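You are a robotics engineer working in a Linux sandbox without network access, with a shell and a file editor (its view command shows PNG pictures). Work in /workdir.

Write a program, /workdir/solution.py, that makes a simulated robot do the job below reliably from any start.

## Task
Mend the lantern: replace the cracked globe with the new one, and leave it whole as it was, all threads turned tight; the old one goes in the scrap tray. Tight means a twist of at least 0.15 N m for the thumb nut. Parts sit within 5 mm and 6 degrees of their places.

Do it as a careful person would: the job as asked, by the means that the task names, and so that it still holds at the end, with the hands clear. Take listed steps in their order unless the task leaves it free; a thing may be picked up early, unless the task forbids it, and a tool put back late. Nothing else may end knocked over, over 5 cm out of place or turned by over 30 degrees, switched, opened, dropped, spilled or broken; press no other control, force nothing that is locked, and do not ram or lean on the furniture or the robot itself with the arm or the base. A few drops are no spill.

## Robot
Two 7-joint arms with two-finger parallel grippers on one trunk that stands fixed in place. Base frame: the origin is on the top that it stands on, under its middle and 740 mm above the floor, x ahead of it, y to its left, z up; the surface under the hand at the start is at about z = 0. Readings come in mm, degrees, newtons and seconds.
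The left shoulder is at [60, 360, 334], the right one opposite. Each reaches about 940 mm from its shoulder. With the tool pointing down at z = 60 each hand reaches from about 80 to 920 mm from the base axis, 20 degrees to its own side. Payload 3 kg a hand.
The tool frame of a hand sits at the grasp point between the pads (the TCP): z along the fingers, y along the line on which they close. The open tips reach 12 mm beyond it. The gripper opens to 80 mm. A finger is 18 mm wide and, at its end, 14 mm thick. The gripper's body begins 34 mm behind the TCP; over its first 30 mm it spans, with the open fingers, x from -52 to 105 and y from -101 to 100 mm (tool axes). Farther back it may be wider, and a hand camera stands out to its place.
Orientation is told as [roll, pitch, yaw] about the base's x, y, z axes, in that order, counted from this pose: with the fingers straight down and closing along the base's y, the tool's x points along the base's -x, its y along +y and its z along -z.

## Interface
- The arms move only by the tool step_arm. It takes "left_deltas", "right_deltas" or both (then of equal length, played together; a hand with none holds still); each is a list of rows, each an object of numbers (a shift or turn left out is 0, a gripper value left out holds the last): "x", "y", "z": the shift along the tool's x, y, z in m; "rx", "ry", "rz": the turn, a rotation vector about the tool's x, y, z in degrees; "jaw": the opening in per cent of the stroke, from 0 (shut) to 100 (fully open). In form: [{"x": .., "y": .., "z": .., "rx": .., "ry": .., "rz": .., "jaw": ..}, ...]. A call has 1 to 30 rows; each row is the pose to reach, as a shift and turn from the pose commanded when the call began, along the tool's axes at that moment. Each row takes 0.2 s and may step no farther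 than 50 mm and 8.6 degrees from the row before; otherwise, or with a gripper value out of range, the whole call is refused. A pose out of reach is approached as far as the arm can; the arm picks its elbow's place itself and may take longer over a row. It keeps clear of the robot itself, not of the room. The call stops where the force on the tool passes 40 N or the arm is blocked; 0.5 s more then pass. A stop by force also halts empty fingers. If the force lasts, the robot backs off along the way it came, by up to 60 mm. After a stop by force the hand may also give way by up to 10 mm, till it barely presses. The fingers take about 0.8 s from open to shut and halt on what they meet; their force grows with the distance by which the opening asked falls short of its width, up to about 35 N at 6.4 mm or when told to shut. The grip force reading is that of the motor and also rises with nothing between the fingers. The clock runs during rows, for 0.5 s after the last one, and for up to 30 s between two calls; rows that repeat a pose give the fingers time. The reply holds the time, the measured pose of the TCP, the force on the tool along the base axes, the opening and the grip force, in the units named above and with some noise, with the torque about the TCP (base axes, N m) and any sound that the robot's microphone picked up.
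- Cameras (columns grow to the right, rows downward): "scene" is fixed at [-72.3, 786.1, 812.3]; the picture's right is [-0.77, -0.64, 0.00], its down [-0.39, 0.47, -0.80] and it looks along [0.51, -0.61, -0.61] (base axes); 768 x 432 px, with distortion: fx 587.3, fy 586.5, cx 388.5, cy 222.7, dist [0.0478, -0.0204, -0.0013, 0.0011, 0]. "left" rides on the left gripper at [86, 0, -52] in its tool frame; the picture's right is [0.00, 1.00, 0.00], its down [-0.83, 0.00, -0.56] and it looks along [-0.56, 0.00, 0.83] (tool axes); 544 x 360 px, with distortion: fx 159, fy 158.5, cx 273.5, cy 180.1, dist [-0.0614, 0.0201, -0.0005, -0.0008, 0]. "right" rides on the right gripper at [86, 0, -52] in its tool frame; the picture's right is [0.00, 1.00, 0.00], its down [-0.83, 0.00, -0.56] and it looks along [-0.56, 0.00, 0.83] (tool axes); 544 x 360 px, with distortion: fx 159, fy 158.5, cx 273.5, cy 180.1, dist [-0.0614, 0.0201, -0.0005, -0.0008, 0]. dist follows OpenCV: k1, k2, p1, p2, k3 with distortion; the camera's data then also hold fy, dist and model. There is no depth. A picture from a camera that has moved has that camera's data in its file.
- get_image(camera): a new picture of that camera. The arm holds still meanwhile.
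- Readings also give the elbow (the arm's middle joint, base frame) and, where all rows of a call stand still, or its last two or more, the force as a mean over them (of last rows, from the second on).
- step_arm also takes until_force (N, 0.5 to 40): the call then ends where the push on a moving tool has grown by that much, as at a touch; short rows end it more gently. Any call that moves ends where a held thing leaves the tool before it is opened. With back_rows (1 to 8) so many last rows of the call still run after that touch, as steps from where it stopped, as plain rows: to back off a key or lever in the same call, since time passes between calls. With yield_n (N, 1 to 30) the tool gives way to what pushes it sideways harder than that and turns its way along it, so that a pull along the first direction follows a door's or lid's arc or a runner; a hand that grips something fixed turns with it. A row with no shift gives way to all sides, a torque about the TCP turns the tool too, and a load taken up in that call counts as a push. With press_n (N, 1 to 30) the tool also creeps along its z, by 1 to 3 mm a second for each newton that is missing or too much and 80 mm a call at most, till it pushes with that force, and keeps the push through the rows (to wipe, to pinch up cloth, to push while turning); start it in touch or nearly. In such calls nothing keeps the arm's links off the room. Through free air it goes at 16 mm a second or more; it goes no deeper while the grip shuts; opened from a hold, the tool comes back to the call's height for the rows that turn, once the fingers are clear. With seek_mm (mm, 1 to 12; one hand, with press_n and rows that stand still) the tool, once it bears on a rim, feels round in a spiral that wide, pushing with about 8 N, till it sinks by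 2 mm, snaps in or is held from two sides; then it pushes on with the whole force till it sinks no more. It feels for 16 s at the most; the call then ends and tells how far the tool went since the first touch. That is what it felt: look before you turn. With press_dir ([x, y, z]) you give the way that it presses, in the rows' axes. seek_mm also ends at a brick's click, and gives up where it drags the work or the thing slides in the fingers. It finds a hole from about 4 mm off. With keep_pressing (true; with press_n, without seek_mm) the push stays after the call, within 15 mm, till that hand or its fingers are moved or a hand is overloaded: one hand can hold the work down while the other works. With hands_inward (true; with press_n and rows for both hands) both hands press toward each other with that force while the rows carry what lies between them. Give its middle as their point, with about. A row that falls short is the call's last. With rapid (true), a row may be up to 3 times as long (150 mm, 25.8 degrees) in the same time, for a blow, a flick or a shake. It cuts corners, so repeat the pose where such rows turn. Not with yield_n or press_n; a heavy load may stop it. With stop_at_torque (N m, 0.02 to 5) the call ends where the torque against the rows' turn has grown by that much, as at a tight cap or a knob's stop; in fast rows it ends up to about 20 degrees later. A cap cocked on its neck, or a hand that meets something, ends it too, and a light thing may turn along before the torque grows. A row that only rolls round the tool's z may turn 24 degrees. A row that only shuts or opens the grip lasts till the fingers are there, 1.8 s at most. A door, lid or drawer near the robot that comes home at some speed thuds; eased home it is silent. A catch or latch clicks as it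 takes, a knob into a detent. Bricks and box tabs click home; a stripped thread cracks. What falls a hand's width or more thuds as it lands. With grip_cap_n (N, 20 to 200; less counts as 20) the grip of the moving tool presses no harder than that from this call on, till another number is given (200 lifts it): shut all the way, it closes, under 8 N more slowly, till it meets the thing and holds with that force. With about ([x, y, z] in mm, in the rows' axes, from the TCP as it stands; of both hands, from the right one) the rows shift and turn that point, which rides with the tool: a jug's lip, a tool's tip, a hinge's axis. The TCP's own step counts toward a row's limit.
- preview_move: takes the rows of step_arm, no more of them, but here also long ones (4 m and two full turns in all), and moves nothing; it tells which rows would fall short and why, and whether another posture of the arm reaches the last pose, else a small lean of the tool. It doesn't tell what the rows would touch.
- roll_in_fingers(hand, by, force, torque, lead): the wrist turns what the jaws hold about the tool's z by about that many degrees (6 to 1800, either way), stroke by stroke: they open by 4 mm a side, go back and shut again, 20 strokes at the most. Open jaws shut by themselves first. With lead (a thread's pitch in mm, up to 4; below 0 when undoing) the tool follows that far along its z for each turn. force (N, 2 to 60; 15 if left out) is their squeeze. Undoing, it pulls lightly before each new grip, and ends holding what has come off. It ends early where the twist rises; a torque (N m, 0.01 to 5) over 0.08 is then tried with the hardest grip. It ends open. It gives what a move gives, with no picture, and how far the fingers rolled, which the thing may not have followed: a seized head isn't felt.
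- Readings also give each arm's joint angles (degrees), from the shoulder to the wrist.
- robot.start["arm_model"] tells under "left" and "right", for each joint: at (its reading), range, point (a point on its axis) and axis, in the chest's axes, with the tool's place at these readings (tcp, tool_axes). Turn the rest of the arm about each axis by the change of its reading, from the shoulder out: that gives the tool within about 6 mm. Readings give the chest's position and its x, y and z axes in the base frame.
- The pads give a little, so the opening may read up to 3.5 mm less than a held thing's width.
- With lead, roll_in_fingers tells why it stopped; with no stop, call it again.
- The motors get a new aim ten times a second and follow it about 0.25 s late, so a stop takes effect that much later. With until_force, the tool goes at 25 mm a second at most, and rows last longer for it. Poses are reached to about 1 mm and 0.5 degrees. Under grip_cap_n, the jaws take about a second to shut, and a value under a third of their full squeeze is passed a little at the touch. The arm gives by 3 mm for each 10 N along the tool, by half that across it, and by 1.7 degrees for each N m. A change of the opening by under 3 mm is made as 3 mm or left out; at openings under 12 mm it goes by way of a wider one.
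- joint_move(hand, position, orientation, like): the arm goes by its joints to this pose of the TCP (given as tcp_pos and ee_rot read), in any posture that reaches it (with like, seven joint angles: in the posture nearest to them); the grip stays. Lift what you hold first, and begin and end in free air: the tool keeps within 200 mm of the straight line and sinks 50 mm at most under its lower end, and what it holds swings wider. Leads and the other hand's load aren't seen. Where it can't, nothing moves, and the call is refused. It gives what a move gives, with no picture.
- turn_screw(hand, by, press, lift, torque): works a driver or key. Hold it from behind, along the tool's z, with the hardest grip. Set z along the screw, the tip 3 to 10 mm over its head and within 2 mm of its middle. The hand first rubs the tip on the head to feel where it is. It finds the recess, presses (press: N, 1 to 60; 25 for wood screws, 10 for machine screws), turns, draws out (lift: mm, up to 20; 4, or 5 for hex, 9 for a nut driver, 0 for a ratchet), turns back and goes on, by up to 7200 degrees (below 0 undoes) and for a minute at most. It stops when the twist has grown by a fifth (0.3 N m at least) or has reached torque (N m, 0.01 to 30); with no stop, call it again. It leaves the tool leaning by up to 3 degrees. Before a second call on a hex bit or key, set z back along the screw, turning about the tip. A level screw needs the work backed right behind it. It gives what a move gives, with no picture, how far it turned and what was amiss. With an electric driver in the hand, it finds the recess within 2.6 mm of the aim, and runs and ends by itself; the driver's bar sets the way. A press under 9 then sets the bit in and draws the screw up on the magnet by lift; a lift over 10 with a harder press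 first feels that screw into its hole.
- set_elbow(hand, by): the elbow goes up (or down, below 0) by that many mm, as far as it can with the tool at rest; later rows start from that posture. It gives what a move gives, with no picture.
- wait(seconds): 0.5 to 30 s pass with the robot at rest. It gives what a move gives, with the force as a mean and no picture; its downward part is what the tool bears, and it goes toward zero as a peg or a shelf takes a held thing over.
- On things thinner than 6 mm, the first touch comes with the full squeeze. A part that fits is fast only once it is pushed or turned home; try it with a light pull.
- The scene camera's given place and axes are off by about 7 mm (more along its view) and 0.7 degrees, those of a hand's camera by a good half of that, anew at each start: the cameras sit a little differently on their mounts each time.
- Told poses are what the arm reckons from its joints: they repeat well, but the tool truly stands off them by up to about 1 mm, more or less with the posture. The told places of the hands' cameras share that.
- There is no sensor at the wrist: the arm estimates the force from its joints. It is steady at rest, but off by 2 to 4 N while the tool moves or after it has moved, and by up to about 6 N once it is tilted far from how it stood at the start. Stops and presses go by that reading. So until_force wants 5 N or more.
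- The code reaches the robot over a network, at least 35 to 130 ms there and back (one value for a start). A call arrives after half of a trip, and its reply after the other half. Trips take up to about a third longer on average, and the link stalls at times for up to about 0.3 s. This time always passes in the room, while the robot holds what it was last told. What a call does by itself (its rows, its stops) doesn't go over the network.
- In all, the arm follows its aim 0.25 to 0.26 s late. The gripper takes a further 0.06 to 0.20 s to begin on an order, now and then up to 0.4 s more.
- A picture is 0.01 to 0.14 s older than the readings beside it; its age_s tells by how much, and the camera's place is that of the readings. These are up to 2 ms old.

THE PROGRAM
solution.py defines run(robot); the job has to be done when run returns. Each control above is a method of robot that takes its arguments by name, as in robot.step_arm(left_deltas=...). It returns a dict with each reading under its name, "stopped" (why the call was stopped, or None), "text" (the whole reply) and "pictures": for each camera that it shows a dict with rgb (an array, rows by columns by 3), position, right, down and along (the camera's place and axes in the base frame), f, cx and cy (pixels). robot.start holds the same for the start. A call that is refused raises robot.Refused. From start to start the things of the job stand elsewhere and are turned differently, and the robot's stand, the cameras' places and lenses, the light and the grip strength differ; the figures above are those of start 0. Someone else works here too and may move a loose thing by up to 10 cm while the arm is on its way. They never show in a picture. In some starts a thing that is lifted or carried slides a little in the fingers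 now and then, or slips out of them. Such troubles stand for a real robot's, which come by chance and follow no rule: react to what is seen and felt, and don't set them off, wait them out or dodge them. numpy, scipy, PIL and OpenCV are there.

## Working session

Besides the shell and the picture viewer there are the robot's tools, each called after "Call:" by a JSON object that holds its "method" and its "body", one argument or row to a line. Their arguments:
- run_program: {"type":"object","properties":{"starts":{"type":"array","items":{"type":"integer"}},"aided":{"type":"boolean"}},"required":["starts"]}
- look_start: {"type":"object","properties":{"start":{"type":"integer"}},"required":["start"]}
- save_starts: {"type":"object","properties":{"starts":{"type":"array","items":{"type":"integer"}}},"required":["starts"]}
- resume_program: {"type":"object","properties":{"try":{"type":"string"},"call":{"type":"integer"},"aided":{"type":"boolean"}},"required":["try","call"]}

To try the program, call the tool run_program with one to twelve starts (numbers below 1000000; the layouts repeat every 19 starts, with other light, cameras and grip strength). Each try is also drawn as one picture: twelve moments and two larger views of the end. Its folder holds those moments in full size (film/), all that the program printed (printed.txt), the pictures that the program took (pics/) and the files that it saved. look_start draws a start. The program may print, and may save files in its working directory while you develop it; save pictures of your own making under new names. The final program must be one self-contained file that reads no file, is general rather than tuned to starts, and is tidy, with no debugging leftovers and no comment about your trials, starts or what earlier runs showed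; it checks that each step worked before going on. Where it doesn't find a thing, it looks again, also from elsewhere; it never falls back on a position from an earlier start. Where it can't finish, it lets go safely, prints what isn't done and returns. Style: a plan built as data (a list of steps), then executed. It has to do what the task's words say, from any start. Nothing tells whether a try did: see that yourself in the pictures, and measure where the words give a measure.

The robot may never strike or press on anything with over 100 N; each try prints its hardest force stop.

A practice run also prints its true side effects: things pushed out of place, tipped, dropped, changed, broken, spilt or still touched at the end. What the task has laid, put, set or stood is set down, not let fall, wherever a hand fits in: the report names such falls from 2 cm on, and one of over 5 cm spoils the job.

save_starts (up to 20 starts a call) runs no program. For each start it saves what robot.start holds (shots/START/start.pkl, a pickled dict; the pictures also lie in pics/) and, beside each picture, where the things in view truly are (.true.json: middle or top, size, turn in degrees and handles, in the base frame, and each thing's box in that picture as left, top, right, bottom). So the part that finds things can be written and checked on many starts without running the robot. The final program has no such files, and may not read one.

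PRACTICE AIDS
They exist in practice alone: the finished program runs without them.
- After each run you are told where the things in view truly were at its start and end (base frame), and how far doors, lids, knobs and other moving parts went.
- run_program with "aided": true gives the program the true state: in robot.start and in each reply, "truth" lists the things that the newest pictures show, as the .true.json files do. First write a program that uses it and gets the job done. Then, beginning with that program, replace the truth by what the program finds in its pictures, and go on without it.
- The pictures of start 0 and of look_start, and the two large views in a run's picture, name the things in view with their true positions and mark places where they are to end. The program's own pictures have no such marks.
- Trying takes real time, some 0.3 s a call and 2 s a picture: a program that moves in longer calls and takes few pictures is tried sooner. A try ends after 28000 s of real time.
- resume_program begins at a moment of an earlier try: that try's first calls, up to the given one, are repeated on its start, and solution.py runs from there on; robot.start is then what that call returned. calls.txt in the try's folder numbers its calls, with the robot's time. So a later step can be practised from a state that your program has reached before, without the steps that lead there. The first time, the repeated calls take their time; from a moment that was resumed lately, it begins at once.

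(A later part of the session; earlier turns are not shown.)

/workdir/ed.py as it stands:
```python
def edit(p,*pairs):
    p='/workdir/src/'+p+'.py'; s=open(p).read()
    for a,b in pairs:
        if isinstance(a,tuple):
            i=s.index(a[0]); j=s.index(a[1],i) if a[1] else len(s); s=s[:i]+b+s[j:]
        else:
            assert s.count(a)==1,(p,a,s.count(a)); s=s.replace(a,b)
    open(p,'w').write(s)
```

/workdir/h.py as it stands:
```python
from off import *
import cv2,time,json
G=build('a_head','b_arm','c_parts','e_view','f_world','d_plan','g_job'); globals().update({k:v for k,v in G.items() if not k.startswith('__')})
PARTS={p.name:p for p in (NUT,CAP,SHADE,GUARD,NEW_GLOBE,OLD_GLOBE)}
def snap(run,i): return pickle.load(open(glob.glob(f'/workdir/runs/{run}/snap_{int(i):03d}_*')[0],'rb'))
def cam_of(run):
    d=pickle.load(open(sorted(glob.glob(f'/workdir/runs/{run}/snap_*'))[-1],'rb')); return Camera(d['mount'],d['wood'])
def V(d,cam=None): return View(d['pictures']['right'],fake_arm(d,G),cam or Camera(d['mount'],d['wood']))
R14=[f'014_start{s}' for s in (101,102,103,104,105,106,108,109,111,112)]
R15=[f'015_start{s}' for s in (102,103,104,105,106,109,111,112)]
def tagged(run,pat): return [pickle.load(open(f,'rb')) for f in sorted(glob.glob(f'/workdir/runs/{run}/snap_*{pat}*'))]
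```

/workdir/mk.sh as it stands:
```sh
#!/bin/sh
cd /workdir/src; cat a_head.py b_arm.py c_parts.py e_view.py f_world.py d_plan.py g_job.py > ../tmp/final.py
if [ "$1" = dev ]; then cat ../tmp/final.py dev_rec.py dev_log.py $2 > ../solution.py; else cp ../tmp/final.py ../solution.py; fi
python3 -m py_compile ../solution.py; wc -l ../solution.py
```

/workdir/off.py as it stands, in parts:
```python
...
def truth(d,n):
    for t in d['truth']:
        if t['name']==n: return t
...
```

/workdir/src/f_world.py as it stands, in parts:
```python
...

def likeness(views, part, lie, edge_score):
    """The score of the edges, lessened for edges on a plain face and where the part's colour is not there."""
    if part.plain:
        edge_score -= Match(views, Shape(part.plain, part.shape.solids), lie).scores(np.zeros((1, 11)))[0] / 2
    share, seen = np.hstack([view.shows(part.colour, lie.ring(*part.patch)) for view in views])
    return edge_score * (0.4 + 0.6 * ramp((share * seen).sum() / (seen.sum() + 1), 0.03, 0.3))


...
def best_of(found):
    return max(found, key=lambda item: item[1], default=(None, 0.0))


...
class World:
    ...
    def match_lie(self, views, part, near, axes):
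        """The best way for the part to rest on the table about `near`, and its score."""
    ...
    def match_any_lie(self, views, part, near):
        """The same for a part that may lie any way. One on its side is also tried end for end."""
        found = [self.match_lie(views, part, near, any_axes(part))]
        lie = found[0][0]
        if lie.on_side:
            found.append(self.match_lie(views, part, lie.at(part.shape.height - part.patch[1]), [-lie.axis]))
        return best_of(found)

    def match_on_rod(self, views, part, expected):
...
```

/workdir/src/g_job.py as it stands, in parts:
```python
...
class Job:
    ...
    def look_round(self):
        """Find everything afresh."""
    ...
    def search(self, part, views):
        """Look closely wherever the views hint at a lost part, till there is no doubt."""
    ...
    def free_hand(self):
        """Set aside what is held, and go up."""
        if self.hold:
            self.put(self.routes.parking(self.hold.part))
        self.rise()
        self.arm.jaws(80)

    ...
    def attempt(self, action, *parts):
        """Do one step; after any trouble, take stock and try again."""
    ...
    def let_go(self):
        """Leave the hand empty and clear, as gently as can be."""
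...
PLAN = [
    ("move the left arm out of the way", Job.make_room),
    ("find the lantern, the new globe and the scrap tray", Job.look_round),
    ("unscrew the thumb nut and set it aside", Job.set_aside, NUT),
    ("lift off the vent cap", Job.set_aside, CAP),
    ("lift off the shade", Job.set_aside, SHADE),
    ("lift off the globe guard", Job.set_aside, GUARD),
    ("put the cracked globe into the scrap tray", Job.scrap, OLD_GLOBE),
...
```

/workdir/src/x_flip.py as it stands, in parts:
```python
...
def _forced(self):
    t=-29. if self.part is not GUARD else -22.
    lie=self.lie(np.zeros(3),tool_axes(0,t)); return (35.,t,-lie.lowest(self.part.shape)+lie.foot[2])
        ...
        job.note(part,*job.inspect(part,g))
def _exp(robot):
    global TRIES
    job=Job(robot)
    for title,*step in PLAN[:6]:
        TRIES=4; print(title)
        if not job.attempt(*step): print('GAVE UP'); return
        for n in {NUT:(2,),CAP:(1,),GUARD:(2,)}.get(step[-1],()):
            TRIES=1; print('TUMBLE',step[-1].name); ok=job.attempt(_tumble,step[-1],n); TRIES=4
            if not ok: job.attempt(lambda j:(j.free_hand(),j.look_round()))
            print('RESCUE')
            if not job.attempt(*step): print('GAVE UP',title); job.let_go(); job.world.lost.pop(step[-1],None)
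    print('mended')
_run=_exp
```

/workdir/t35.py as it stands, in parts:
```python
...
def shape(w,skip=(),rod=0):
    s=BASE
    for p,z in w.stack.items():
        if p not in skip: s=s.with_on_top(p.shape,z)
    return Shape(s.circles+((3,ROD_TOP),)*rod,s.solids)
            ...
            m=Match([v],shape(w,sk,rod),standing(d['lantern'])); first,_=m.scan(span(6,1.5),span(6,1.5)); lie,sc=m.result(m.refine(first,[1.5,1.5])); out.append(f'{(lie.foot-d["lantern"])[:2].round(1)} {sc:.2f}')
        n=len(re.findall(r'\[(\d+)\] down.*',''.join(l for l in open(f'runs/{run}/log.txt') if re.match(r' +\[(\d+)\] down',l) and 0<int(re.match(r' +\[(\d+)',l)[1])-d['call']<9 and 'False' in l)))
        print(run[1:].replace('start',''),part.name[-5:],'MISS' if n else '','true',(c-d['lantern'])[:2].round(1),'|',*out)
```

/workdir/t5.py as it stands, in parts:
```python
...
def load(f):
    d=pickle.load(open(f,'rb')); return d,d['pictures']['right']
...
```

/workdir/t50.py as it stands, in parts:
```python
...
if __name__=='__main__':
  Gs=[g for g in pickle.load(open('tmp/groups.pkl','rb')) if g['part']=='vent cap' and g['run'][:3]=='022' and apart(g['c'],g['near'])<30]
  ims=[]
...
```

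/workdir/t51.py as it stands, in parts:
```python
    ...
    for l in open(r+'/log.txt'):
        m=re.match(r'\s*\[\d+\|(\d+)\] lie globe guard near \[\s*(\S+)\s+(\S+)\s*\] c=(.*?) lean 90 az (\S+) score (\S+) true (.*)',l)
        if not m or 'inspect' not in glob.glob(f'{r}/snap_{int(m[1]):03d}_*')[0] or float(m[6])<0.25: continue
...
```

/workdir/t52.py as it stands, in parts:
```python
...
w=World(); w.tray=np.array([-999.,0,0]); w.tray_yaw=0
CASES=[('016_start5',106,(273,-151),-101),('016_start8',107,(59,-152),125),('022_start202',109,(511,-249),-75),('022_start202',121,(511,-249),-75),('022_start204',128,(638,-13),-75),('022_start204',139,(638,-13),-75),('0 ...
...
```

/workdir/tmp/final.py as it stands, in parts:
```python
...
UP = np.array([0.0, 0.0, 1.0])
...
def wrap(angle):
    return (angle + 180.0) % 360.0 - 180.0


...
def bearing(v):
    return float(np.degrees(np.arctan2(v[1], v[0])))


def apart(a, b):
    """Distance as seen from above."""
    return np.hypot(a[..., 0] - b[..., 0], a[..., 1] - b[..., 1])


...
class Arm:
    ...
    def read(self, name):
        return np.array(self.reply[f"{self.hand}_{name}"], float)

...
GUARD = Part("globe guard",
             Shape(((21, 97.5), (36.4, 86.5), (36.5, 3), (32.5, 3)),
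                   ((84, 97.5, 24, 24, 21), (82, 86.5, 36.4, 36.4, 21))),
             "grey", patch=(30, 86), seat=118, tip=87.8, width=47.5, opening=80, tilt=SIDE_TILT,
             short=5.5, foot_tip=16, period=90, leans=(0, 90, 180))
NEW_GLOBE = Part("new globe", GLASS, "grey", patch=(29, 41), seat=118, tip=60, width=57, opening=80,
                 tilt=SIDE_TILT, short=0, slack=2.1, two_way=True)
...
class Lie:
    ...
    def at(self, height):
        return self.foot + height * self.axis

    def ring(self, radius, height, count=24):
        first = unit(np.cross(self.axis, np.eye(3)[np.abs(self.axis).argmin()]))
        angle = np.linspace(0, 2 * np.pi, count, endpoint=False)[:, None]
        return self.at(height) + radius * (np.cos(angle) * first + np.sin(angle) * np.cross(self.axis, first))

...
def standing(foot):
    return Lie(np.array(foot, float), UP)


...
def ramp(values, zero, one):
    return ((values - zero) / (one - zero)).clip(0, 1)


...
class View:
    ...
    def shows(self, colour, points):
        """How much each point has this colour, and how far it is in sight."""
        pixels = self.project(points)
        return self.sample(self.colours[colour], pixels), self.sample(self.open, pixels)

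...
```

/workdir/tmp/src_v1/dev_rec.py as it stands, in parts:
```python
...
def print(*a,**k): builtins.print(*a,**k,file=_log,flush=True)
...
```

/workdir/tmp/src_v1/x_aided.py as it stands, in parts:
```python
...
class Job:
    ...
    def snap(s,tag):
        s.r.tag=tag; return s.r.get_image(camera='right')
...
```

View /workdir/tmp/m.png

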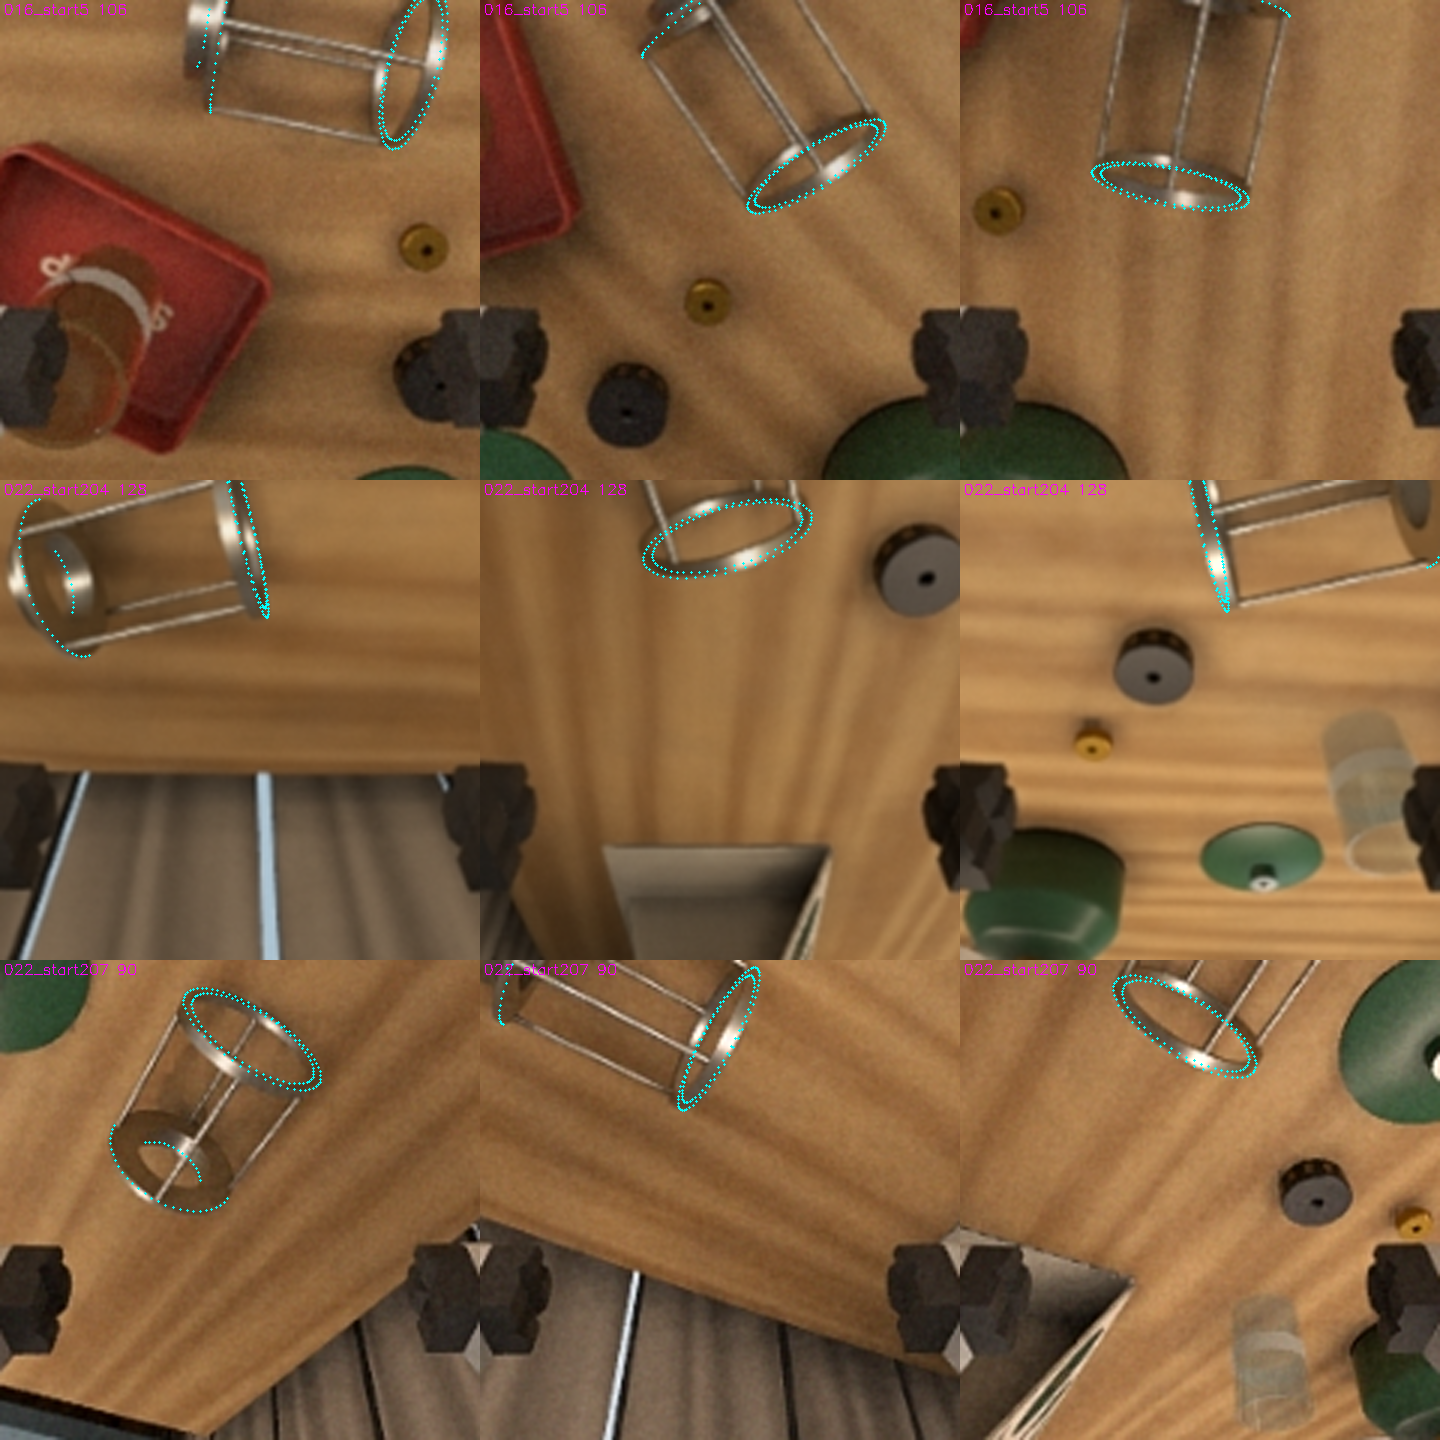

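```bash
cd /workdir && cat > tmp/e.py <<'EOF'
import sys; sys.path.insert(0,'/workdir')
from ed import edit
edit('f_world',
 ('''def likeness(views''','''def colour_share(views, part, lie):
    share, seen = np.hstack([view.shows(part.colour, lie.ring(*part.patch)) for view in views])
    return (share * seen).sum() / (seen.sum() + 1)


def likeness(views'''),
 ("""    share, seen = np.hstack([view.shows(part.colour, lie.ring(*part.patch)) for view in views])
    return edge_score * (0.4 + 0.6 * ramp((share * seen).sum() / (seen.sum() + 1), 0.03, 0.3))
""","""    return edge_score * (0.4 + 0.6 * ramp(colour_share(views, part, lie), 0.03, 0.3))
"""),
 ("""        if lie.on_side:
            found.append(self.match_lie(views, part, lie.at(part.shape.height - part.patch[1]), [-lie.axis]))
        return best_of(found)
""","""        if lie.on_side and not part.outline:
            found.append(self.match_lie(views, part, lie.at(part.shape.height - part.patch[1]), [-lie.axis]))
        return max(found, key=lambda item: item[1] + colour_share(views, part, item[0]) / 2)
"""))
edit('c_parts',("patch=(30, 86)","patch=(22.5, 93)"))
EOF
python3 tmp/e.py && cat > t53.py <<'EOF'
from t52 import *
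OLD=replace(GUARD,patch=(30,86))
if sys.argv[1]=='a':
  for run,i,c,az in CASES:
    l=[l for l in open(f'runs/{run}/log.txt') if f'|{i}] lie' in l][0]; m=re.search(r'near \[\s*(\S+)\s+(\S+)\s*\]',l)
    views=[V(snap(run,k)) for k in (i-2,i-1,i)]; lie,s=w.match_any_lie(views,GUARD,np.array([float(m[1]),float(m[2]),0]))
    print(run,i,f'{s:.2f} err {apart(lie.at(48.75),np.array(c)):.0f} az err {wrap(bearing(lie.axis)-az):.0f} lean {lie.lean:.0f}',flush=True)
else:
  rows={}
  for g in pickle.load(open('tmp/groups.pkl','rb')):
    if g['part']!='globe guard' or g['run'][:3]=='022': continue
    t=round(g['tilt']/90)*90 if apart(g['c'],g['near'])<60 else 'none'; n=len(g['idx'])
    if t==90: continue
    views=[V(snap(g['run'],i)) for i in g['idx']]; w.tray=np.array([-999.,0,0]); A=[-UP if t==180 else UP]; row=[]
    for P in (OLD,GUARD):
        lie,s=w.match_lie(views,P,g['near'],A if t!='none' else [UP,-UP]); pts=lie.ring(*P.patch); v=views[0]
        (own,seen),(wood,_)=v.shows('grey',pts),v.shows('wood',pts); row+=[s,(wood*seen*ramp(own,.25,.05)).mean()]
    rows.setdefault((t,n),[]).append(row)
  for k,r in rows.items(): print(k,len(r),'\n',np.percentile(r,[0,10,50,100],axis=0).T)
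EOF
(timeout 560 python3 t53.py a > tmp/o1.txt 2>&1 & timeout 560 python3 t53.py b > tmp/o2.txt 2>&1; wait); cat tmp/o1.txt tmp/o2.txt
```

```text
016_start5 106 0.50 err 5 az err -0 lean 90
016_start8 107 0.48 err 3 az err 0 lean 90
022_start202 109 0.50 err 1 az err -0 lean 90
022_start202 121 0.51 err 0 az err 0 lean 90
022_start204 128 0.50 err 3 az err -0 lean 90
022_start204 139 0.47 err 0 az err -0 lean 90
022_start205 93 0.54 err 3 az err -0 lean 90
022_start205 105 0.51 err 4 az err -0 lean 90
022_start206 81 0.37 err 3 az err 12 lean 90
022_start206 92 0.49 err 1 az err 0 lean 90
022_start207 90 0.54 err 2 az err -0 lean 90
022_start207 100 0.49 err 2 az err 1 lean 90
(0, 1) 67 
 [[0.56 0.65 0.75 0.82]
 [0.   0.   0.   0.15]
 [0.56 0.65 0.75 0.82]
 [0.   0.   0.02 0.27]]
('none', 3) 16 
 [[0.07 0.09 0.21 0.26]
 [0.25 0.46 0.7  1.  ]
 [0.07 0.09 0.21 0.27]
 [0.12 0.46 0.6  1.  ]]
(0, 3) 16 
 [[0.4  0.6  0.73 0.82]
 [0.   0.   0.   0.22]
 [0.4  0.6  0.73 0.82]
 [0.02 0.02 0.07 0.31]]
(180, 3) 2 
 [[0.64 0.65 0.67 0.71]
 [0.   0.   0.   0.  ]
 [0.64 0.65 0.67 0.71]
 [0.   0.01 0.04 0.09]]
(180, 1) 4 
 [[0.67 0.68 0.7  0.76]
 [0.   0.   0.   0.  ]
 [0.67 0.68 0.7  0.76]
 [0.   0.   0.   0.  ]]
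```

```bash
cd /workdir && cat > t54.py <<'EOF'
from h import *
rows=[]
for run in R14:
    for f in sorted(glob.glob(f'runs/{run}/snap_*')):
        if not any(k in f for k in ('glance','reach.','watch_hold','look_round')): continue
        d=pickle.load(open(f,'rb')); t=truth(d,'globe guard')
        if not t or t['centre'][2]>55 or t['tilt']>3 or d['wood'] is None: continue
        v=V(d); row=[]
        for patch in ((30,86),(22.5,93),(23.5,91)):
            pts=standing([*t['centre'][:2],0]).ring(*patch); (own,seen),(wood,_)=v.shows('grey',pts),v.shows('wood',pts); row.append((wood*seen*ramp(own,.25,.05)).mean())
        rows.append(row)
print(len(rows),np.percentile(rows,[50,90,99,100],axis=0).T)
EOF
python3 t54.py
python3 - <<'EOF'
s=open('/workdir/src/x_flip.py').read()
s=s.replace("t=-29. if self.part is not GUARD else -22.","t=-29. if not self.part.tilt else -22.")
s=s[:s.index('def _exp')]+'''def _exp(robot):
    global TRIES
    job=Job(robot)
    for title,*step in PLAN:
        part={'fit the new globe':NEW_GLOBE,'put the globe guard back':GUARD}.get(title)
        if part:
            TRIES=1; print('TUMBLE',part.name); ok=job.attempt(_tumble,part,1+(part is GUARD)); TRIES=4
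            if not ok: job.attempt(lambda j:(j.free_hand(),j.look_round()))
        TRIES=5; print(title)
        if not job.attempt(*step): print('GAVE UP'); job.let_go(); return
    print('mended')
_run=_exp
'''
open('/workdir/src/x_flip2.py','w').write(s)
EOF
./mk.sh dev x_flip2.py
```

```text
165 [[0.   0.05 0.24 0.25]
 [0.   0.18 0.34 0.4 ]
 [0.   0.23 0.31 0.33]]
1661 ../solution.py
```

Call:
{"method": "run_program", "body": {
  "starts": [200,203,205,206,208,211],
  "aided": true
}}

```text
start 200: the program ran to its end; ended at 1068 s after 441 calls; force stops 0; side effects: none; picture: runs/023_start200/film.png
truly, at the start (base frame, mm): gas lantern base middle [315.0, 210.0, 129.0], turned -121.0 degrees; new globe middle [305.0, 33.0, 41.0], turned -116.0 degrees; globe guard middle [315.0, 210.0, 167.0], turned -121.0 degrees; lantern shade middle [315.0, 210.0, 220.0], turned -121.0 degrees; vent cap middle [315.0, 210.0, 240.0], turned -121.0 degrees; thumb nut middle [315.0, 210.0, 255.0], turned -121.0 degrees; cracked globe middle [315.0, 210.0, 159.0], turned -121.0 degrees; scrap top [524.0, -91.0, 4.0], turned -97.0 degrees; leaflet middle [632.0, 464.0, 133.0], turned -73.0 degrees
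truly, at the end (base frame, mm): gas lantern base middle [315.0, 209.0, 129.0], turned -121.0 degrees; new globe middle [315.0, 210.0, 159.0], turned -87.0 degrees; globe guard middle [316.0, 210.0, 167.0], turned -124.0 degrees; lantern shade middle [316.0, 209.0, 219.0], turned -112.0 degrees; vent cap middle [316.0, 210.0, 240.0], turned -123.0 degrees; thumb nut middle [315.0, 209.0, 255.0], turned -126.0 degrees; cracked globe middle [522.0, -94.0, 45.0], turned -151.0 degrees; scrap top [524.0, -91.0, 4.0], turned -97.0 degrees
3 troubles 0 slips ['mended']

start 203: the program ran to its end; ended at 1143 s after 475 calls; force stops 0; side effects: none; picture: runs/023_start203/film.png
truly, at the start (base frame, mm): gas lantern base middle [460.0, 137.0, 129.0], turned -83.0 degrees; new globe middle [318.0, -23.0, 41.0], turned 154.0 degrees; globe guard middle [460.0, 137.0, 167.0], turned -83.0 degrees; lantern shade middle [460.0, 137.0, 220.0], turned -83.0 degrees; vent cap middle [460.0, 137.0, 240.0], turned -83.0 degrees; thumb nut middle [460.0, 137.0, 255.0], turned -83.0 degrees; cracked globe middle [460.0, 137.0, 159.0], turned -83.0 degrees; scrap top [279.0, -257.0, 4.0], turned -118.0 degrees
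truly, at the end (base frame, mm): gas lantern base middle [460.0, 137.0, 129.0], turned -83.0 degrees; new globe middle [461.0, 137.0, 159.0], turned -175.0 degrees; globe guard middle [460.0, 137.0, 167.0], turned 15.0 degrees; lantern shade middle [460.0, 137.0, 219.0], turned -80.0 degrees; vent cap middle [460.0, 137.0, 240.0], turned -86.0 degrees; thumb nut middle [460.0, 137.0, 255.0], turned -140.0 degrees; cracked globe middle [280.0, -256.0, 45.0], turned -53.0 degrees; scrap top [279.0, -257.0, 4.0], turned -118.0 degrees
2 troubles 0 slips ['mended']

start 205: the program ran to its end; ended at 538 s after 213 calls; force stops 0; side effects: none; picture: runs/023_start205/film.png
truly, at the start (base frame, mm): gas lantern base middle [231.0, 177.0, 129.0], turned -174.0 degrees; new globe middle [358.0, 4.0, 41.0], turned 37.0 degrees; globe guard middle [231.0, 177.0, 167.0], turned -174.0 degrees; lantern shade middle [231.0, 177.0, 220.0], turned -174.0 degrees; vent cap middle [231.0, 177.0, 240.0], turned -174.0 degrees; thumb nut middle [231.0, 177.0, 255.0], turned -174.0 degrees; cracked globe middle [231.0, 177.0, 159.0], turned -174.0 degrees; scrap top [386.0, -185.0, 4.0], turned -117.0 degrees; leaflet middle [615.0, 417.0, 133.0], turned -90.0 degrees
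truly, at the end (base frame, mm): gas lantern base middle [231.0, 177.0, 129.0], turned -174.0 degrees; new globe middle [406.0, 51.0, 41.0], turned 0.0 degrees; globe guard middle [214.0, -106.0, 49.0], turned -144.0 degrees; lantern shade middle [570.0, -114.0, 12.0], turned 127.0 degrees; vent cap middle [509.0, -15.0, 9.0], turned 156.0 degrees; thumb nut middle [500.0, 59.0, 7.0], turned -80.0 degrees; cracked globe middle [388.0, -185.0, 45.0], turned -174.0 degrees; scrap top [386.0, -185.0, 4.0], turned -117.0 degrees
5 troubles 0 slips ['GAVE UP']

start 206: the program ran to its end; ended at 1532 s after 622 calls; force stops 0; side effects: none; picture: runs/023_start206/film.png
truly, at the start (base frame, mm): gas lantern base middle [493.0, 17.0, 129.0], turned -173.0 degrees; new globe middle [282.0, 74.0, 41.0], turned -107.0 degrees; globe guard middle [493.0, 17.0, 167.0], turned -173.0 degrees; lantern shade middle [493.0, 17.0, 220.0], turned -173.0 degrees; vent cap middle [493.0, 17.0, 240.0], turned -173.0 degrees; thumb nut middle [493.0, 17.0, 255.0], turned -173.0 degrees; cracked globe middle [493.0, 17.0, 159.0], turned -173.0 degrees; scrap top [272.0, -155.0, 4.0], turned -96.0 degrees; leaflet middle [580.0, 362.0, 133.0], turned -77.0 degrees
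truly, at the end (base frame, mm): gas lantern base middle [493.0, 17.0, 129.0], turned -173.0 degrees; new globe middle [493.0, 16.0, 159.0], turned -142.0 degrees; globe guard middle [474.0, -249.0, 53.0], turned -11.0 degrees; lantern shade middle [330.0, 215.0, 12.0], turned -143.0 degrees; vent cap middle [441.0, -161.0, 9.0], turned 156.0 degrees; thumb nut middle [540.0, -210.0, 7.0], turned -170.0 degrees; cracked globe middle [274.0, -157.0, 45.0], turned -143.0 degrees; scrap top [272.0, -155.0, 4.0], turned -96.0 degrees; scrap tray middle [272.0, -155.0, 15.0], turned -96.0 degrees
7 troubles 0 slips ['GAVE UP']

start 208: the program ran to its end; ended at 1184 s after 489 calls; force stops 0; side effects: none; picture: runs/023_start208/film.png
truly, at the start (base frame, mm): gas lantern base middle [330.0, 107.0, 129.0], turned -103.0 degrees; new globe middle [350.0, -44.0, 41.0], turned -66.0 degrees; globe guard middle [330.0, 107.0, 167.0], turned -103.0 degrees; lantern shade middle [330.0, 107.0, 220.0], turned -103.0 degrees; vent cap middle [330.0, 107.0, 240.0], turned -103.0 degrees; thumb nut middle [330.0, 107.0, 255.0], turned -103.0 degrees; cracked globe middle [330.0, 107.0, 159.0], turned -103.0 degrees; scrap top [200.0, -106.0, 4.0], turned 42.0 degrees; leaflet middle [604.0, 459.0, 133.0], turned -88.0 degrees
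truly, at the end (base frame, mm): gas lantern base middle [329.0, 106.0, 129.0], turned -103.0 degrees; new globe middle [330.0, 106.0, 159.0], turned -29.0 degrees; globe guard middle [328.0, 106.0, 167.0], turned 75.0 degrees; lantern shade middle [329.0, 106.0, 219.0], turned -97.0 degrees; vent cap middle [329.0, 106.0, 240.0], turned -105.0 degrees; thumb nut middle [329.0, 106.0, 255.0], turned -74.0 degrees; cracked globe middle [198.0, -107.0, 45.0], turned -78.0 degrees; scrap top [200.0, -106.0, 4.0], turned 42.0 degrees
2 troubles 1 slips ['mended']

start 211: the program ran to its end; ended at 1331 s after 568 calls; force stops 0; side effects: none; picture: runs/023_start211/film.png
truly, at the start (base frame, mm): gas lantern base middle [295.0, 213.0, 129.0], turned -104.0 degrees; new globe middle [428.0, 65.0, 41.0], turned 44.0 degrees; globe guard middle [295.0, 213.0, 167.0], turned -104.0 degrees; lantern shade middle [295.0, 213.0, 220.0], turned -104.0 degrees; vent cap middle [295.0, 213.0, 240.0], turned -104.0 degrees; thumb nut middle [295.0, 213.0, 255.0], turned -104.0 degrees; cracked globe middle [295.0, 213.0, 159.0], turned -104.0 degrees; scrap top [220.0, -78.0, 4.0], turned -102.0 degrees; leaflet middle [569.0, 435.0, 133.0], turned -104.0 degrees
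truly, at the end (base frame, mm): gas lantern base middle [295.0, 213.0, 129.0], turned -104.0 degrees; new globe middle [294.0, 214.0, 159.0], turned 136.0 degrees; globe guard middle [294.0, 214.0, 167.0], turned -131.0 degrees; lantern shade middle [294.0, 213.0, 219.0], turned -103.0 degrees; vent cap middle [295.0, 213.0, 240.0], turned -103.0 degrees; thumb nut middle [295.0, 213.0, 255.0], turned -85.0 degrees; cracked globe middle [219.0, -79.0, 45.0], turned 16.0 degrees; scrap top [220.0, -78.0, 4.0], turned -102.0 degrees
5 troubles 0 slips ['mended']
```

```bash
cd /workdir; grep -A60 'TUMBLE new' runs/023_start205/log.txt | grep -v 'lantern seen' | cut -c1-150 | head -40; echo; grep -A200 'TUMBLE globe guard' runs/023_start206/log.txt | grep -E 'trouble|carry|reach|lie globe|down|^[a-zA-Z]' | sed -e 's/lie globe guard near \[[^]]*\]//' -e 's/ q \[.*//' | cut -c1-130 | head -64
```

```text
TUMBLE new globe
   [144] reach [359.    4.4  73.1 180.   65. ] room 0.68 q [ 30.  26.   1.  80.  36. 129.  39.]
   [149|42] lie new globe near [359.    4.4] c=[359.2   4.3  41. ] lean 0 az 0 score 0.46 true c=[358.0, 4.0, 41.0] tilt 0 yaw 37.0
   [151|43] lie new globe near [359.2   4.3] c=[359.4   4.4  41. ] lean 0 az 0 score 0.48 true c=[358.0, 4.0, 41.0] tilt 0 yaw 37.0
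   [157] carry to [415.  20.   0.] room 0.61 az 180->180 tilt 65->-22 level 65
   [159|44] hold off [0.3 1.  2. ] tilt 87
   [161] down [415.  20.   0.] True high 0.9 F [-1.1 -0.3  0. ]
   [171|47] lie new globe near [415.  20.] c=[410.2  18.   29.2] lean 90 az -1 score 0.33 true c=[375.0, 18.0, 29.0] tilt 90 yaw 89.0
   [171|47] lie new globe near [410.2  18. ] c=[410.3  17.9  29.2] lean 90 az 179 score 0.33 true c=[375.0, 18.0, 29.0] tilt 90 yaw 89.0
fit the new globe
   [174] reach [380.3  18.4  29.2 179.1 -10. ] room 1.00 q [ 49. -16.   4. 128.  -8.  63.  57.]
   [178|50] lie new globe near [410.3  17.9] c=[409.7  18.1  29.2] lean 90 az 179 score 0.39 true c=[375.0, 18.0, 29.0] tilt 90 yaw 89.0
   [180|51] lie new globe near [409.7  18.1] c=[410.   18.2  29.2] lean 90 az 179 score 0.36 true c=[375.0, 18.0, 29.0] tilt 90 yaw 89.0
   [186] carry to [415.  20.   0.] room 1.00 az 179->149 tilt -10->79 level 80
   [188|52] hold off [ -0.3   0.3 -34.4] tilt 1
  trouble: there is nothing under the new globe
   [190] carry to [405.  50.   0.] room 1.00 az 149->149 tilt 79->79 level 80
   [192|53] hold off [  0.4  -0.1 -34.7] tilt 1
  trouble: there is nothing under the new globe
   [194] carry to [405.  50.   0.] room 1.00 az 149->149 tilt 79->79 level 80
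   [196|54] hold off [  0.3  -0.1 -33.9] tilt 1
  trouble: there is nothing under the new globe
   [198] carry to [405.  50.   0.] room 1.00 az 149->149 tilt 79->79 level 80
   [200|55] hold off [  0.8  -0.  -34.7] tilt 1
  trouble: there is nothing under the new globe
   [202] carry to [405.  50.   0.] room 1.00 az 149->149 tilt 79->79 level 80
   [204|56] hold off [  0.6  -0.6 -34.5] tilt 1
  trouble: there is nothing under the new globe
GAVE UP
   [206] carry to [405.  50.   0.] room 1.00 az 149->149 tilt 79->79 level 80
   [208|57] hold off [ -0.2  -0.6 -34.5] tilt 1
clock 537.7 cpu 65

TUMBLE globe guard
   [243] reach [ 619.3 -161.7  101.1   90.    65. ] room 0.87
   [248|71]  c=[ 618.8 -156.3   48.8] lean 0 az 0 score 0.69 true c=[620.0, -156.0, 49.0] tilt 0 yaw 157.0
   [250|72]  c=[ 619.  -156.6   48.8] lean 0 az 0 score 0.71 true c=[620.0, -156.0, 49.0] tilt 0 yaw 157.0
   [256] carry to [ 475. -275.    0.] room 0.54 az 90->300 tilt 65->-22 level 65
   [261] down [ 475. -275.    0.] True high -4.3 F [-1.5 -2.1  1.4]
   [271|76]  c=[ 477.1 -317.3   36.5] lean 90 az 120 score 0.40 true c=[483.0, -326.0, 37.0] tilt 90 yaw 31.0
   [271|76]  c=[ 481.1 -323.7   36.5] lean 90 az -59 score 0.55 true c=[483.0, -326.0, 37.0] tilt 90 yaw 31.0
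   [271] reach [ 456.9 -282.9   36.5  -59.2   65. ] room 0.72
   [276|78]  c=[ 481.1 -324.    36.5] lean 90 az -59 score 0.58 true c=[483.0, -326.0, 37.0] tilt 90 yaw 31.0
   [278|79]  c=[ 481.  -323.6   36.5] lean 90 az -59 score 0.57 true c=[483.0, -326.0, 37.0] tilt 90 yaw 31.0
   [284] carry to [ 475. -275.    0.] room 0.83 az -58->-88 tilt 65->-22 level 155
   [288] down [ 475. -275.    0.] True high -3.8 F [-0.6 -1.   2.5]
   [298|83]  c=[ 508.1 -249.9   36.5] lean 90 az -172 score 0.28 true c=[494.0, -249.0, 53.0] tilt 138 yaw -10.0
   [298|83]  c=[ 504.1 -255.5   36.5] lean 90 az 8 score 0.12 true c=[494.0, -249.0, 53.0] tilt 138 yaw -10.0
  trouble: the globe guard is not in sight
   [317|91]  c=[ 491.6 -253.9   36.5] lean 90 az 82 score 0.34 true c=[494.0, -249.0, 53.0] tilt 138 yaw -10.0
   [317|91]  c=[ 492.7 -257.2   36.5] lean 90 az -99 score 0.26 true c=[494.0, -249.0, 53.0] tilt 138 yaw -10.0
   [325|94]  c=[ 495.4 -272.6   48.7] lean 180 az 0 score 0.34 true c=[494.0, -249.0, 53.0] tilt 138 yaw -10.0
   [341|100]  c=[ 386.5 -170.    36.5] lean 90 az -7 score 0.36 true c=[494.0, -249.0, 53.0] tilt 138 yaw -10.0
   [341|100]  c=[ 372.5 -169.2   36.5] lean 90 az 176 score 0.11 true c=[494.0, -249.0, 53.0] tilt 138 yaw -10.0
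   [349|103]  c=[323.6 186.4  36.5] lean 90 az 158 score 0.21 true c=[494.0, -249.0, 53.0] tilt 138 yaw -10.0
   [349|103]  c=[320.9 211.6  36.5] lean 90 az -19 score 0.14 true c=[494.0, -249.0, 53.0] tilt 138 yaw -10.0
   [357|106]  c=[343.1 179.7  36.5] lean 90 az -164 score 0.21 true c=[494.0, -249.0, 53.0] tilt 138 yaw -10.0
   [357|106]  c=[325.7 201.8  36.5] lean 90 az 18 score 0.13 true c=[494.0, -249.0, 53.0] tilt 138 yaw -10.0
put the globe guard back
   [360] reach [ 440.1 -176.9   37.3  172.7   50. ] room 0.49
   [364|109]  c=[ 406.6 -195.5   36.5] lean 90 az -8 score 0.23 true c=[471.0, -248.0, 52.0] tilt 137 yaw -11.0
  trouble: the globe guard is not in sight
   [383|117]  c=[ 479.1 -260.2   36.5] lean 90 az 82 score 0.32 true c=[474.0, -249.0, 53.0] tilt 137 yaw -11.0
   [383|117]  c=[ 469.6 -257.6   36.5] lean 90 az -96 score 0.24 true c=[474.0, -249.0, 53.0] tilt 137 yaw -11.0
   [391|120]  c=[ 388.8 -142.2   36.5] lean 90 az -6 score 0.38 true c=[474.0, -249.0, 53.0] tilt 137 yaw -11.0
   [391|120]  c=[ 372.2 -165.5   36.5] lean 90 az 176 score 0.12 true c=[474.0, -249.0, 53.0] tilt 137 yaw -11.0
   [407|126]  c=[323.9 187.9  36.5] lean 90 az 157 score 0.20 true c=[474.0, -249.0, 53.0] tilt 137 yaw -11.0
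   [407|126]  c=[320.4 210.3  36.5] lean 90 az -21 score 0.14 true c=[474.0, -249.0, 53.0] tilt 137 yaw -11.0
   [415|129]  c=[341.5 180.7  36.5] lean 90 az -165 score 0.20 true c=[474.0, -249.0, 53.0] tilt 137 yaw -11.0
   [415|129]  c=[325.8 200.6  36.5] lean 90 az 15 score 0.13 true c=[474.0, -249.0, 53.0] tilt 137 yaw -11.0
   [423|132]  c=[ 465.  -272.2   48.7] lean 180 az 0 score 0.34 true c=[474.0, -249.0, 53.0] tilt 137 yaw -11.0
   [426] reach [ 438.5 -147.2   42.    -5.8  -10. ] room 0.68
   [430|135]  c=[ 375.6 -130.7   36.5] lean 90 az -7 score 0.11 true c=[474.0, -249.0, 53.0] tilt 137 yaw -11.0
  trouble: the globe guard is not in sight
   [449|143]  c=[ 481.3 -254.1   36.5] lean 90 az 113 score 0.29 true c=[474.0, -249.0, 53.0] tilt 137 yaw -11.0
   [449|143]  c=[ 486.7 -259.9   36.5] lean 90 az -66 score 0.25 true c=[474.0, -249.0, 53.0] tilt 137 yaw -11.0
   [465|149]  c=[323.9 187.6  36.5] lean 90 az 157 score 0.20 true c=[474.0, -249.0, 53.0] tilt 137 yaw -11.0
   [465|149]  c=[320.3 210.2  36.5] lean 90 az -21 score 0.13 true c=[474.0, -249.0, 53.0] tilt 137 yaw -11.0
   [473|152]  c=[ 750.6 -580.4   36.5] lean 90 az 103 score 0.28 true c=[474.0, -249.0, 53.0] tilt 137 yaw -11.0
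   [473|152]  c=[ 769.3 -589.4   36.5] lean 90 az -76 score 0.30 true c=[474.0, -249.0, 53.0] tilt 137 yaw -11.0
   [481|155]  c=[ 377.  -136.    36.5] lean 90 az -7 score 0.36 true c=[474.0, -249.0, 53.0] tilt 137 yaw -11.0
   [481|155]  c=[ 374.5 -134.6   36.5] lean 90 az 174 score 0.13 true c=[474.0, -249.0, 53.0] tilt 137 yaw -11.0
   [484] reach [ 430.2 -142.8   39.9  172.8   40. ] room 0.37
   [488|158]  c=[ 374.  -130.9   36.5] lean 90 az -8 score 0.11 true c=[474.0, -249.0, 53.0] tilt 137 yaw -11.0
  trouble: the globe guard is not in sight
   [507|166]  c=[ 477.3 -256.6   36.5] lean 90 az 91 score 0.34 true c=[474.0, -249.0, 53.0] tilt 137 yaw -11.0
   [507|166]  c=[ 477.  -261.5   36.5] lean 90 az -88 score 0.33 true c=[474.0, -249.0, 53.0] tilt 137 yaw -11.0
   [515|169]  c=[ 468.2 -274.9   48.7] lean 180 az 0 score 0.31 true c=[474.0, -249.0, 53.0] tilt 137 yaw -11.0
   [531|175]  c=[325.4 187.4  36.5] lean 90 az 158 score 0.19 true c=[474.0, -249.0, 53.0] tilt 137 yaw -11.0
   [531|175]  c=[320.1 210.   36.5] lean 90 az -20 score 0.14 true c=[474.0, -249.0, 53.0] tilt 137 yaw -11.0
   [539|178]  c=[342.9 180.   36.5] lean 90 az -164 score 0.22 true c=[474.0, -249.0, 53.0] tilt 137 yaw -11.0
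   [539|178]  c=[325.7 200.8  36.5] lean 90 az 15 score 0.14 true c=[474.0, -249.0, 53.0] tilt 137 yaw -11.0
   [547|181]  c=[ 384.9 -162.    36.5] lean 90 az -6 score 0.37 true c=[474.0, -249.0, 53.0] tilt 137 yaw -11.0
   [547|181]  c=[ 371.1 -138.8   36.5] lean 90 az 175 score 0.12 true c=[474.0, -249.0, 53.0] tilt 137 yaw -11.0
   [550] reach [ 437.2 -167.9   42.    -6.4  -28. ] room 0.58
   [554|184]  c=[ 410.6 -148.4   36.5] lean 90 az -8 score 0.25 true c=[474.0, -249.0, 53.0] tilt 137 yaw -11.0
  trouble: the globe guard is not in sight
```

```bash
cd /workdir && for s in 200 203 208 211; do echo == $s; grep -E '^[a-zA-Z]|trouble|False' runs/023_start$s/log.txt | sed -e 's/^ *//' | tail -n +7 | cut -c1-70 | tr '\n' ';'; echo; done; grep -h ' down \[' runs/023_*/log.txt | sed -E 's/.*down \[ *[0-9.]+ +[-0-9.]+ +([0-9.]+) *\] (True|False) high ([-0-9.]+).*/\1 \2 \3/' | sort -n | awk '{k=$1" "$2; a[k]=a[k]" "$3} END{for(k in a) print k":"a[k]}' | sort -n | cut -c1-250
```

```text
== 200
trouble: the globe guard is not on the lantern;put the cracked globe into the scrap tray;TUMBLE new globe;fit the new globe;trouble: the new globe is not in sight;TUMBLE globe guard;trouble: the globe guard has moved;put the globe guard back;put the shade back;put the vent cap back;set the thumb nut on its thread;turn the thumb nut tight;look the work over;mended;clock 1067.9 cpu 122;
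== 203
put the cracked globe into the scrap tray;TUMBLE new globe;fit the new globe;trouble: the new globe is not in sight;TUMBLE globe guard;put the globe guard back;put the shade back;trouble: the lantern shade is not in sight;put the vent cap back;set the thumb nut on its thread;turn the thumb nut tight;look the work over;mended;clock 1142.7 cpu 137;
== 208
put the cracked globe into the scrap tray;TUMBLE new globe;fit the new globe;trouble: the fingers did not close on the new globe;TUMBLE globe guard;put the globe guard back;put the shade back;put the vent cap back;trouble: it slipped out of the fingers;set the thumb nut on its thread;turn the thumb nut tight;look the work over;mended;clock 1183.6 cpu 174;
== 211
trouble: the lantern is not in sight;trouble: the lantern is not in sight;trouble: the globe guard is not on the lantern;put the cracked globe into the scrap tray;TUMBLE new globe;fit the new globe;trouble: the fingers did not close on the new globe;TUMBLE globe guard;trouble: the globe guard is not in sight;put the globe guard back;put the shade back;[467] down [289.1 214.  208. ] False high 42.1 F [-0.5  1.4  1.2];[474] down [290.1 215.  208. ] False high 41.6 F [-0.1  0.5  1.7];put the vent cap back;set the thumb nut on its thread;turn the thumb nut tight;look the work over;mended;clock 1330.8 cpu 197;
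0. True: -0.0 -0.1 -0.2 -0.2 -0.3 -0.3 -0.4 -0.6 -0.6 -0.7 -0.7 -1.4 -1.7 -1.9 -3.3 -3.4 -3.8 -4.0 -4.3 -4.4 -5.5 0.0 0.1 0.1 0.1 0.1 0.2 0.2 0.3 0.3 0.3 0.4 0.5 0.5 0.6 0.9 1.1 1.2 1.3 12.4 2.4 3.5 3.9
4. True: -0.2 -1.2 0.2 0.3 0.5 0.6
118. True: -0.0 -0.1 -0.1 -0.5 0.1 0.1 0.2 0.3 0.4
208. False: 41.6 42.1
208. True: -0.3 -0.6 -1.1 0.4
231.5 True: -0.7 0.1 0.2 0.2
254.3 True: -0.8 0.0 0.3 1.5
```

```bash
cd /workdir; ls; ls src; wc -l src/*; cat mk.sh; ls runs | tail -30
```

```text
__pycache__
cam.py
e1.py
e2.py
e3.py
e4.py
e5.py
ed.py
h.py
kin.py
lg.sh
lib0.py
mk.sh
mont.py
off.py
pics
pv.py
runs
shots
show.py
solution.py
src
start0
t1.py
t10.py
t11.py
t12.py
t13.py
t14.py
t15.py
t16.py
t17.py
t18.py
t19.py
t2.py
t20.py
t21.py
t22.py
t23.py
t24.py
t25.py
t26.py
t27.py
t28.py
t29.py
t3.py
t30.py
t31.py
t32.py
t33.py
t34.py
t35.py
t36.py
t37.py
t38.py
t39.py
t4.py
t40.py
t41.py
t42.py
t43.py
t44.py
t45.py
t46.py
t47.py
t48.py
t49.py
t5.py
t50.py
t51.py
t52.py
t53.py
t54.py
t6.py
t7.py
t8.py
t9.py
tmp
a_head.py
b_arm.py
c_parts.py
d_plan.py
dev_base.py
dev_log.py
dev_rec.py
e_view.py
f_world.py
g_job.py
x_aided.py
x_drop.py
x_flip.py
x_flip2.py
x_grip.py
x_look.py
x_now.py
x_resume.py
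x_survey.py
   28 src/a_head.py
  242 src/b_arm.py
  180 src/c_parts.py
  214 src/d_plan.py
    6 src/dev_base.py
   49 src/dev_log.py
   24 src/dev_rec.py
  190 src/e_view.py
  280 src/f_world.py
  424 src/g_job.py
  110 src/x_aided.py
   30 src/x_drop.py
   31 src/x_flip.py
   30 src/x_flip2.py
   19 src/x_grip.py
   10 src/x_look.py
   29 src/x_now.py
   20 src/x_resume.py
    7 src/x_survey.py
 1923 total
#!/bin/sh
cd /workdir/src; cat a_head.py b_arm.py c_parts.py e_view.py f_world.py d_plan.py g_job.py > ../tmp/final.py
if [ "$1" = dev ]; then cat ../tmp/final.py dev_rec.py dev_log.py $2 > ../solution.py; else cp ../tmp/final.py ../solution.py; fi
python3 -m py_compile ../solution.py; wc -l ../solution.py
017_start201
017_start202
017_start203
017_start204
017_start205
017_start206
017_start207
017_start208
017_start209
017_start210
017_start211
018_start208
019_start208
020_start208
021_start201
021_start202
021_start204
021_start205
022_start201
022_start202
022_start204
022_start205
022_start206
022_start207
023_start200
023_start203
023_start205
023_start206
023_start208
023_start211
```

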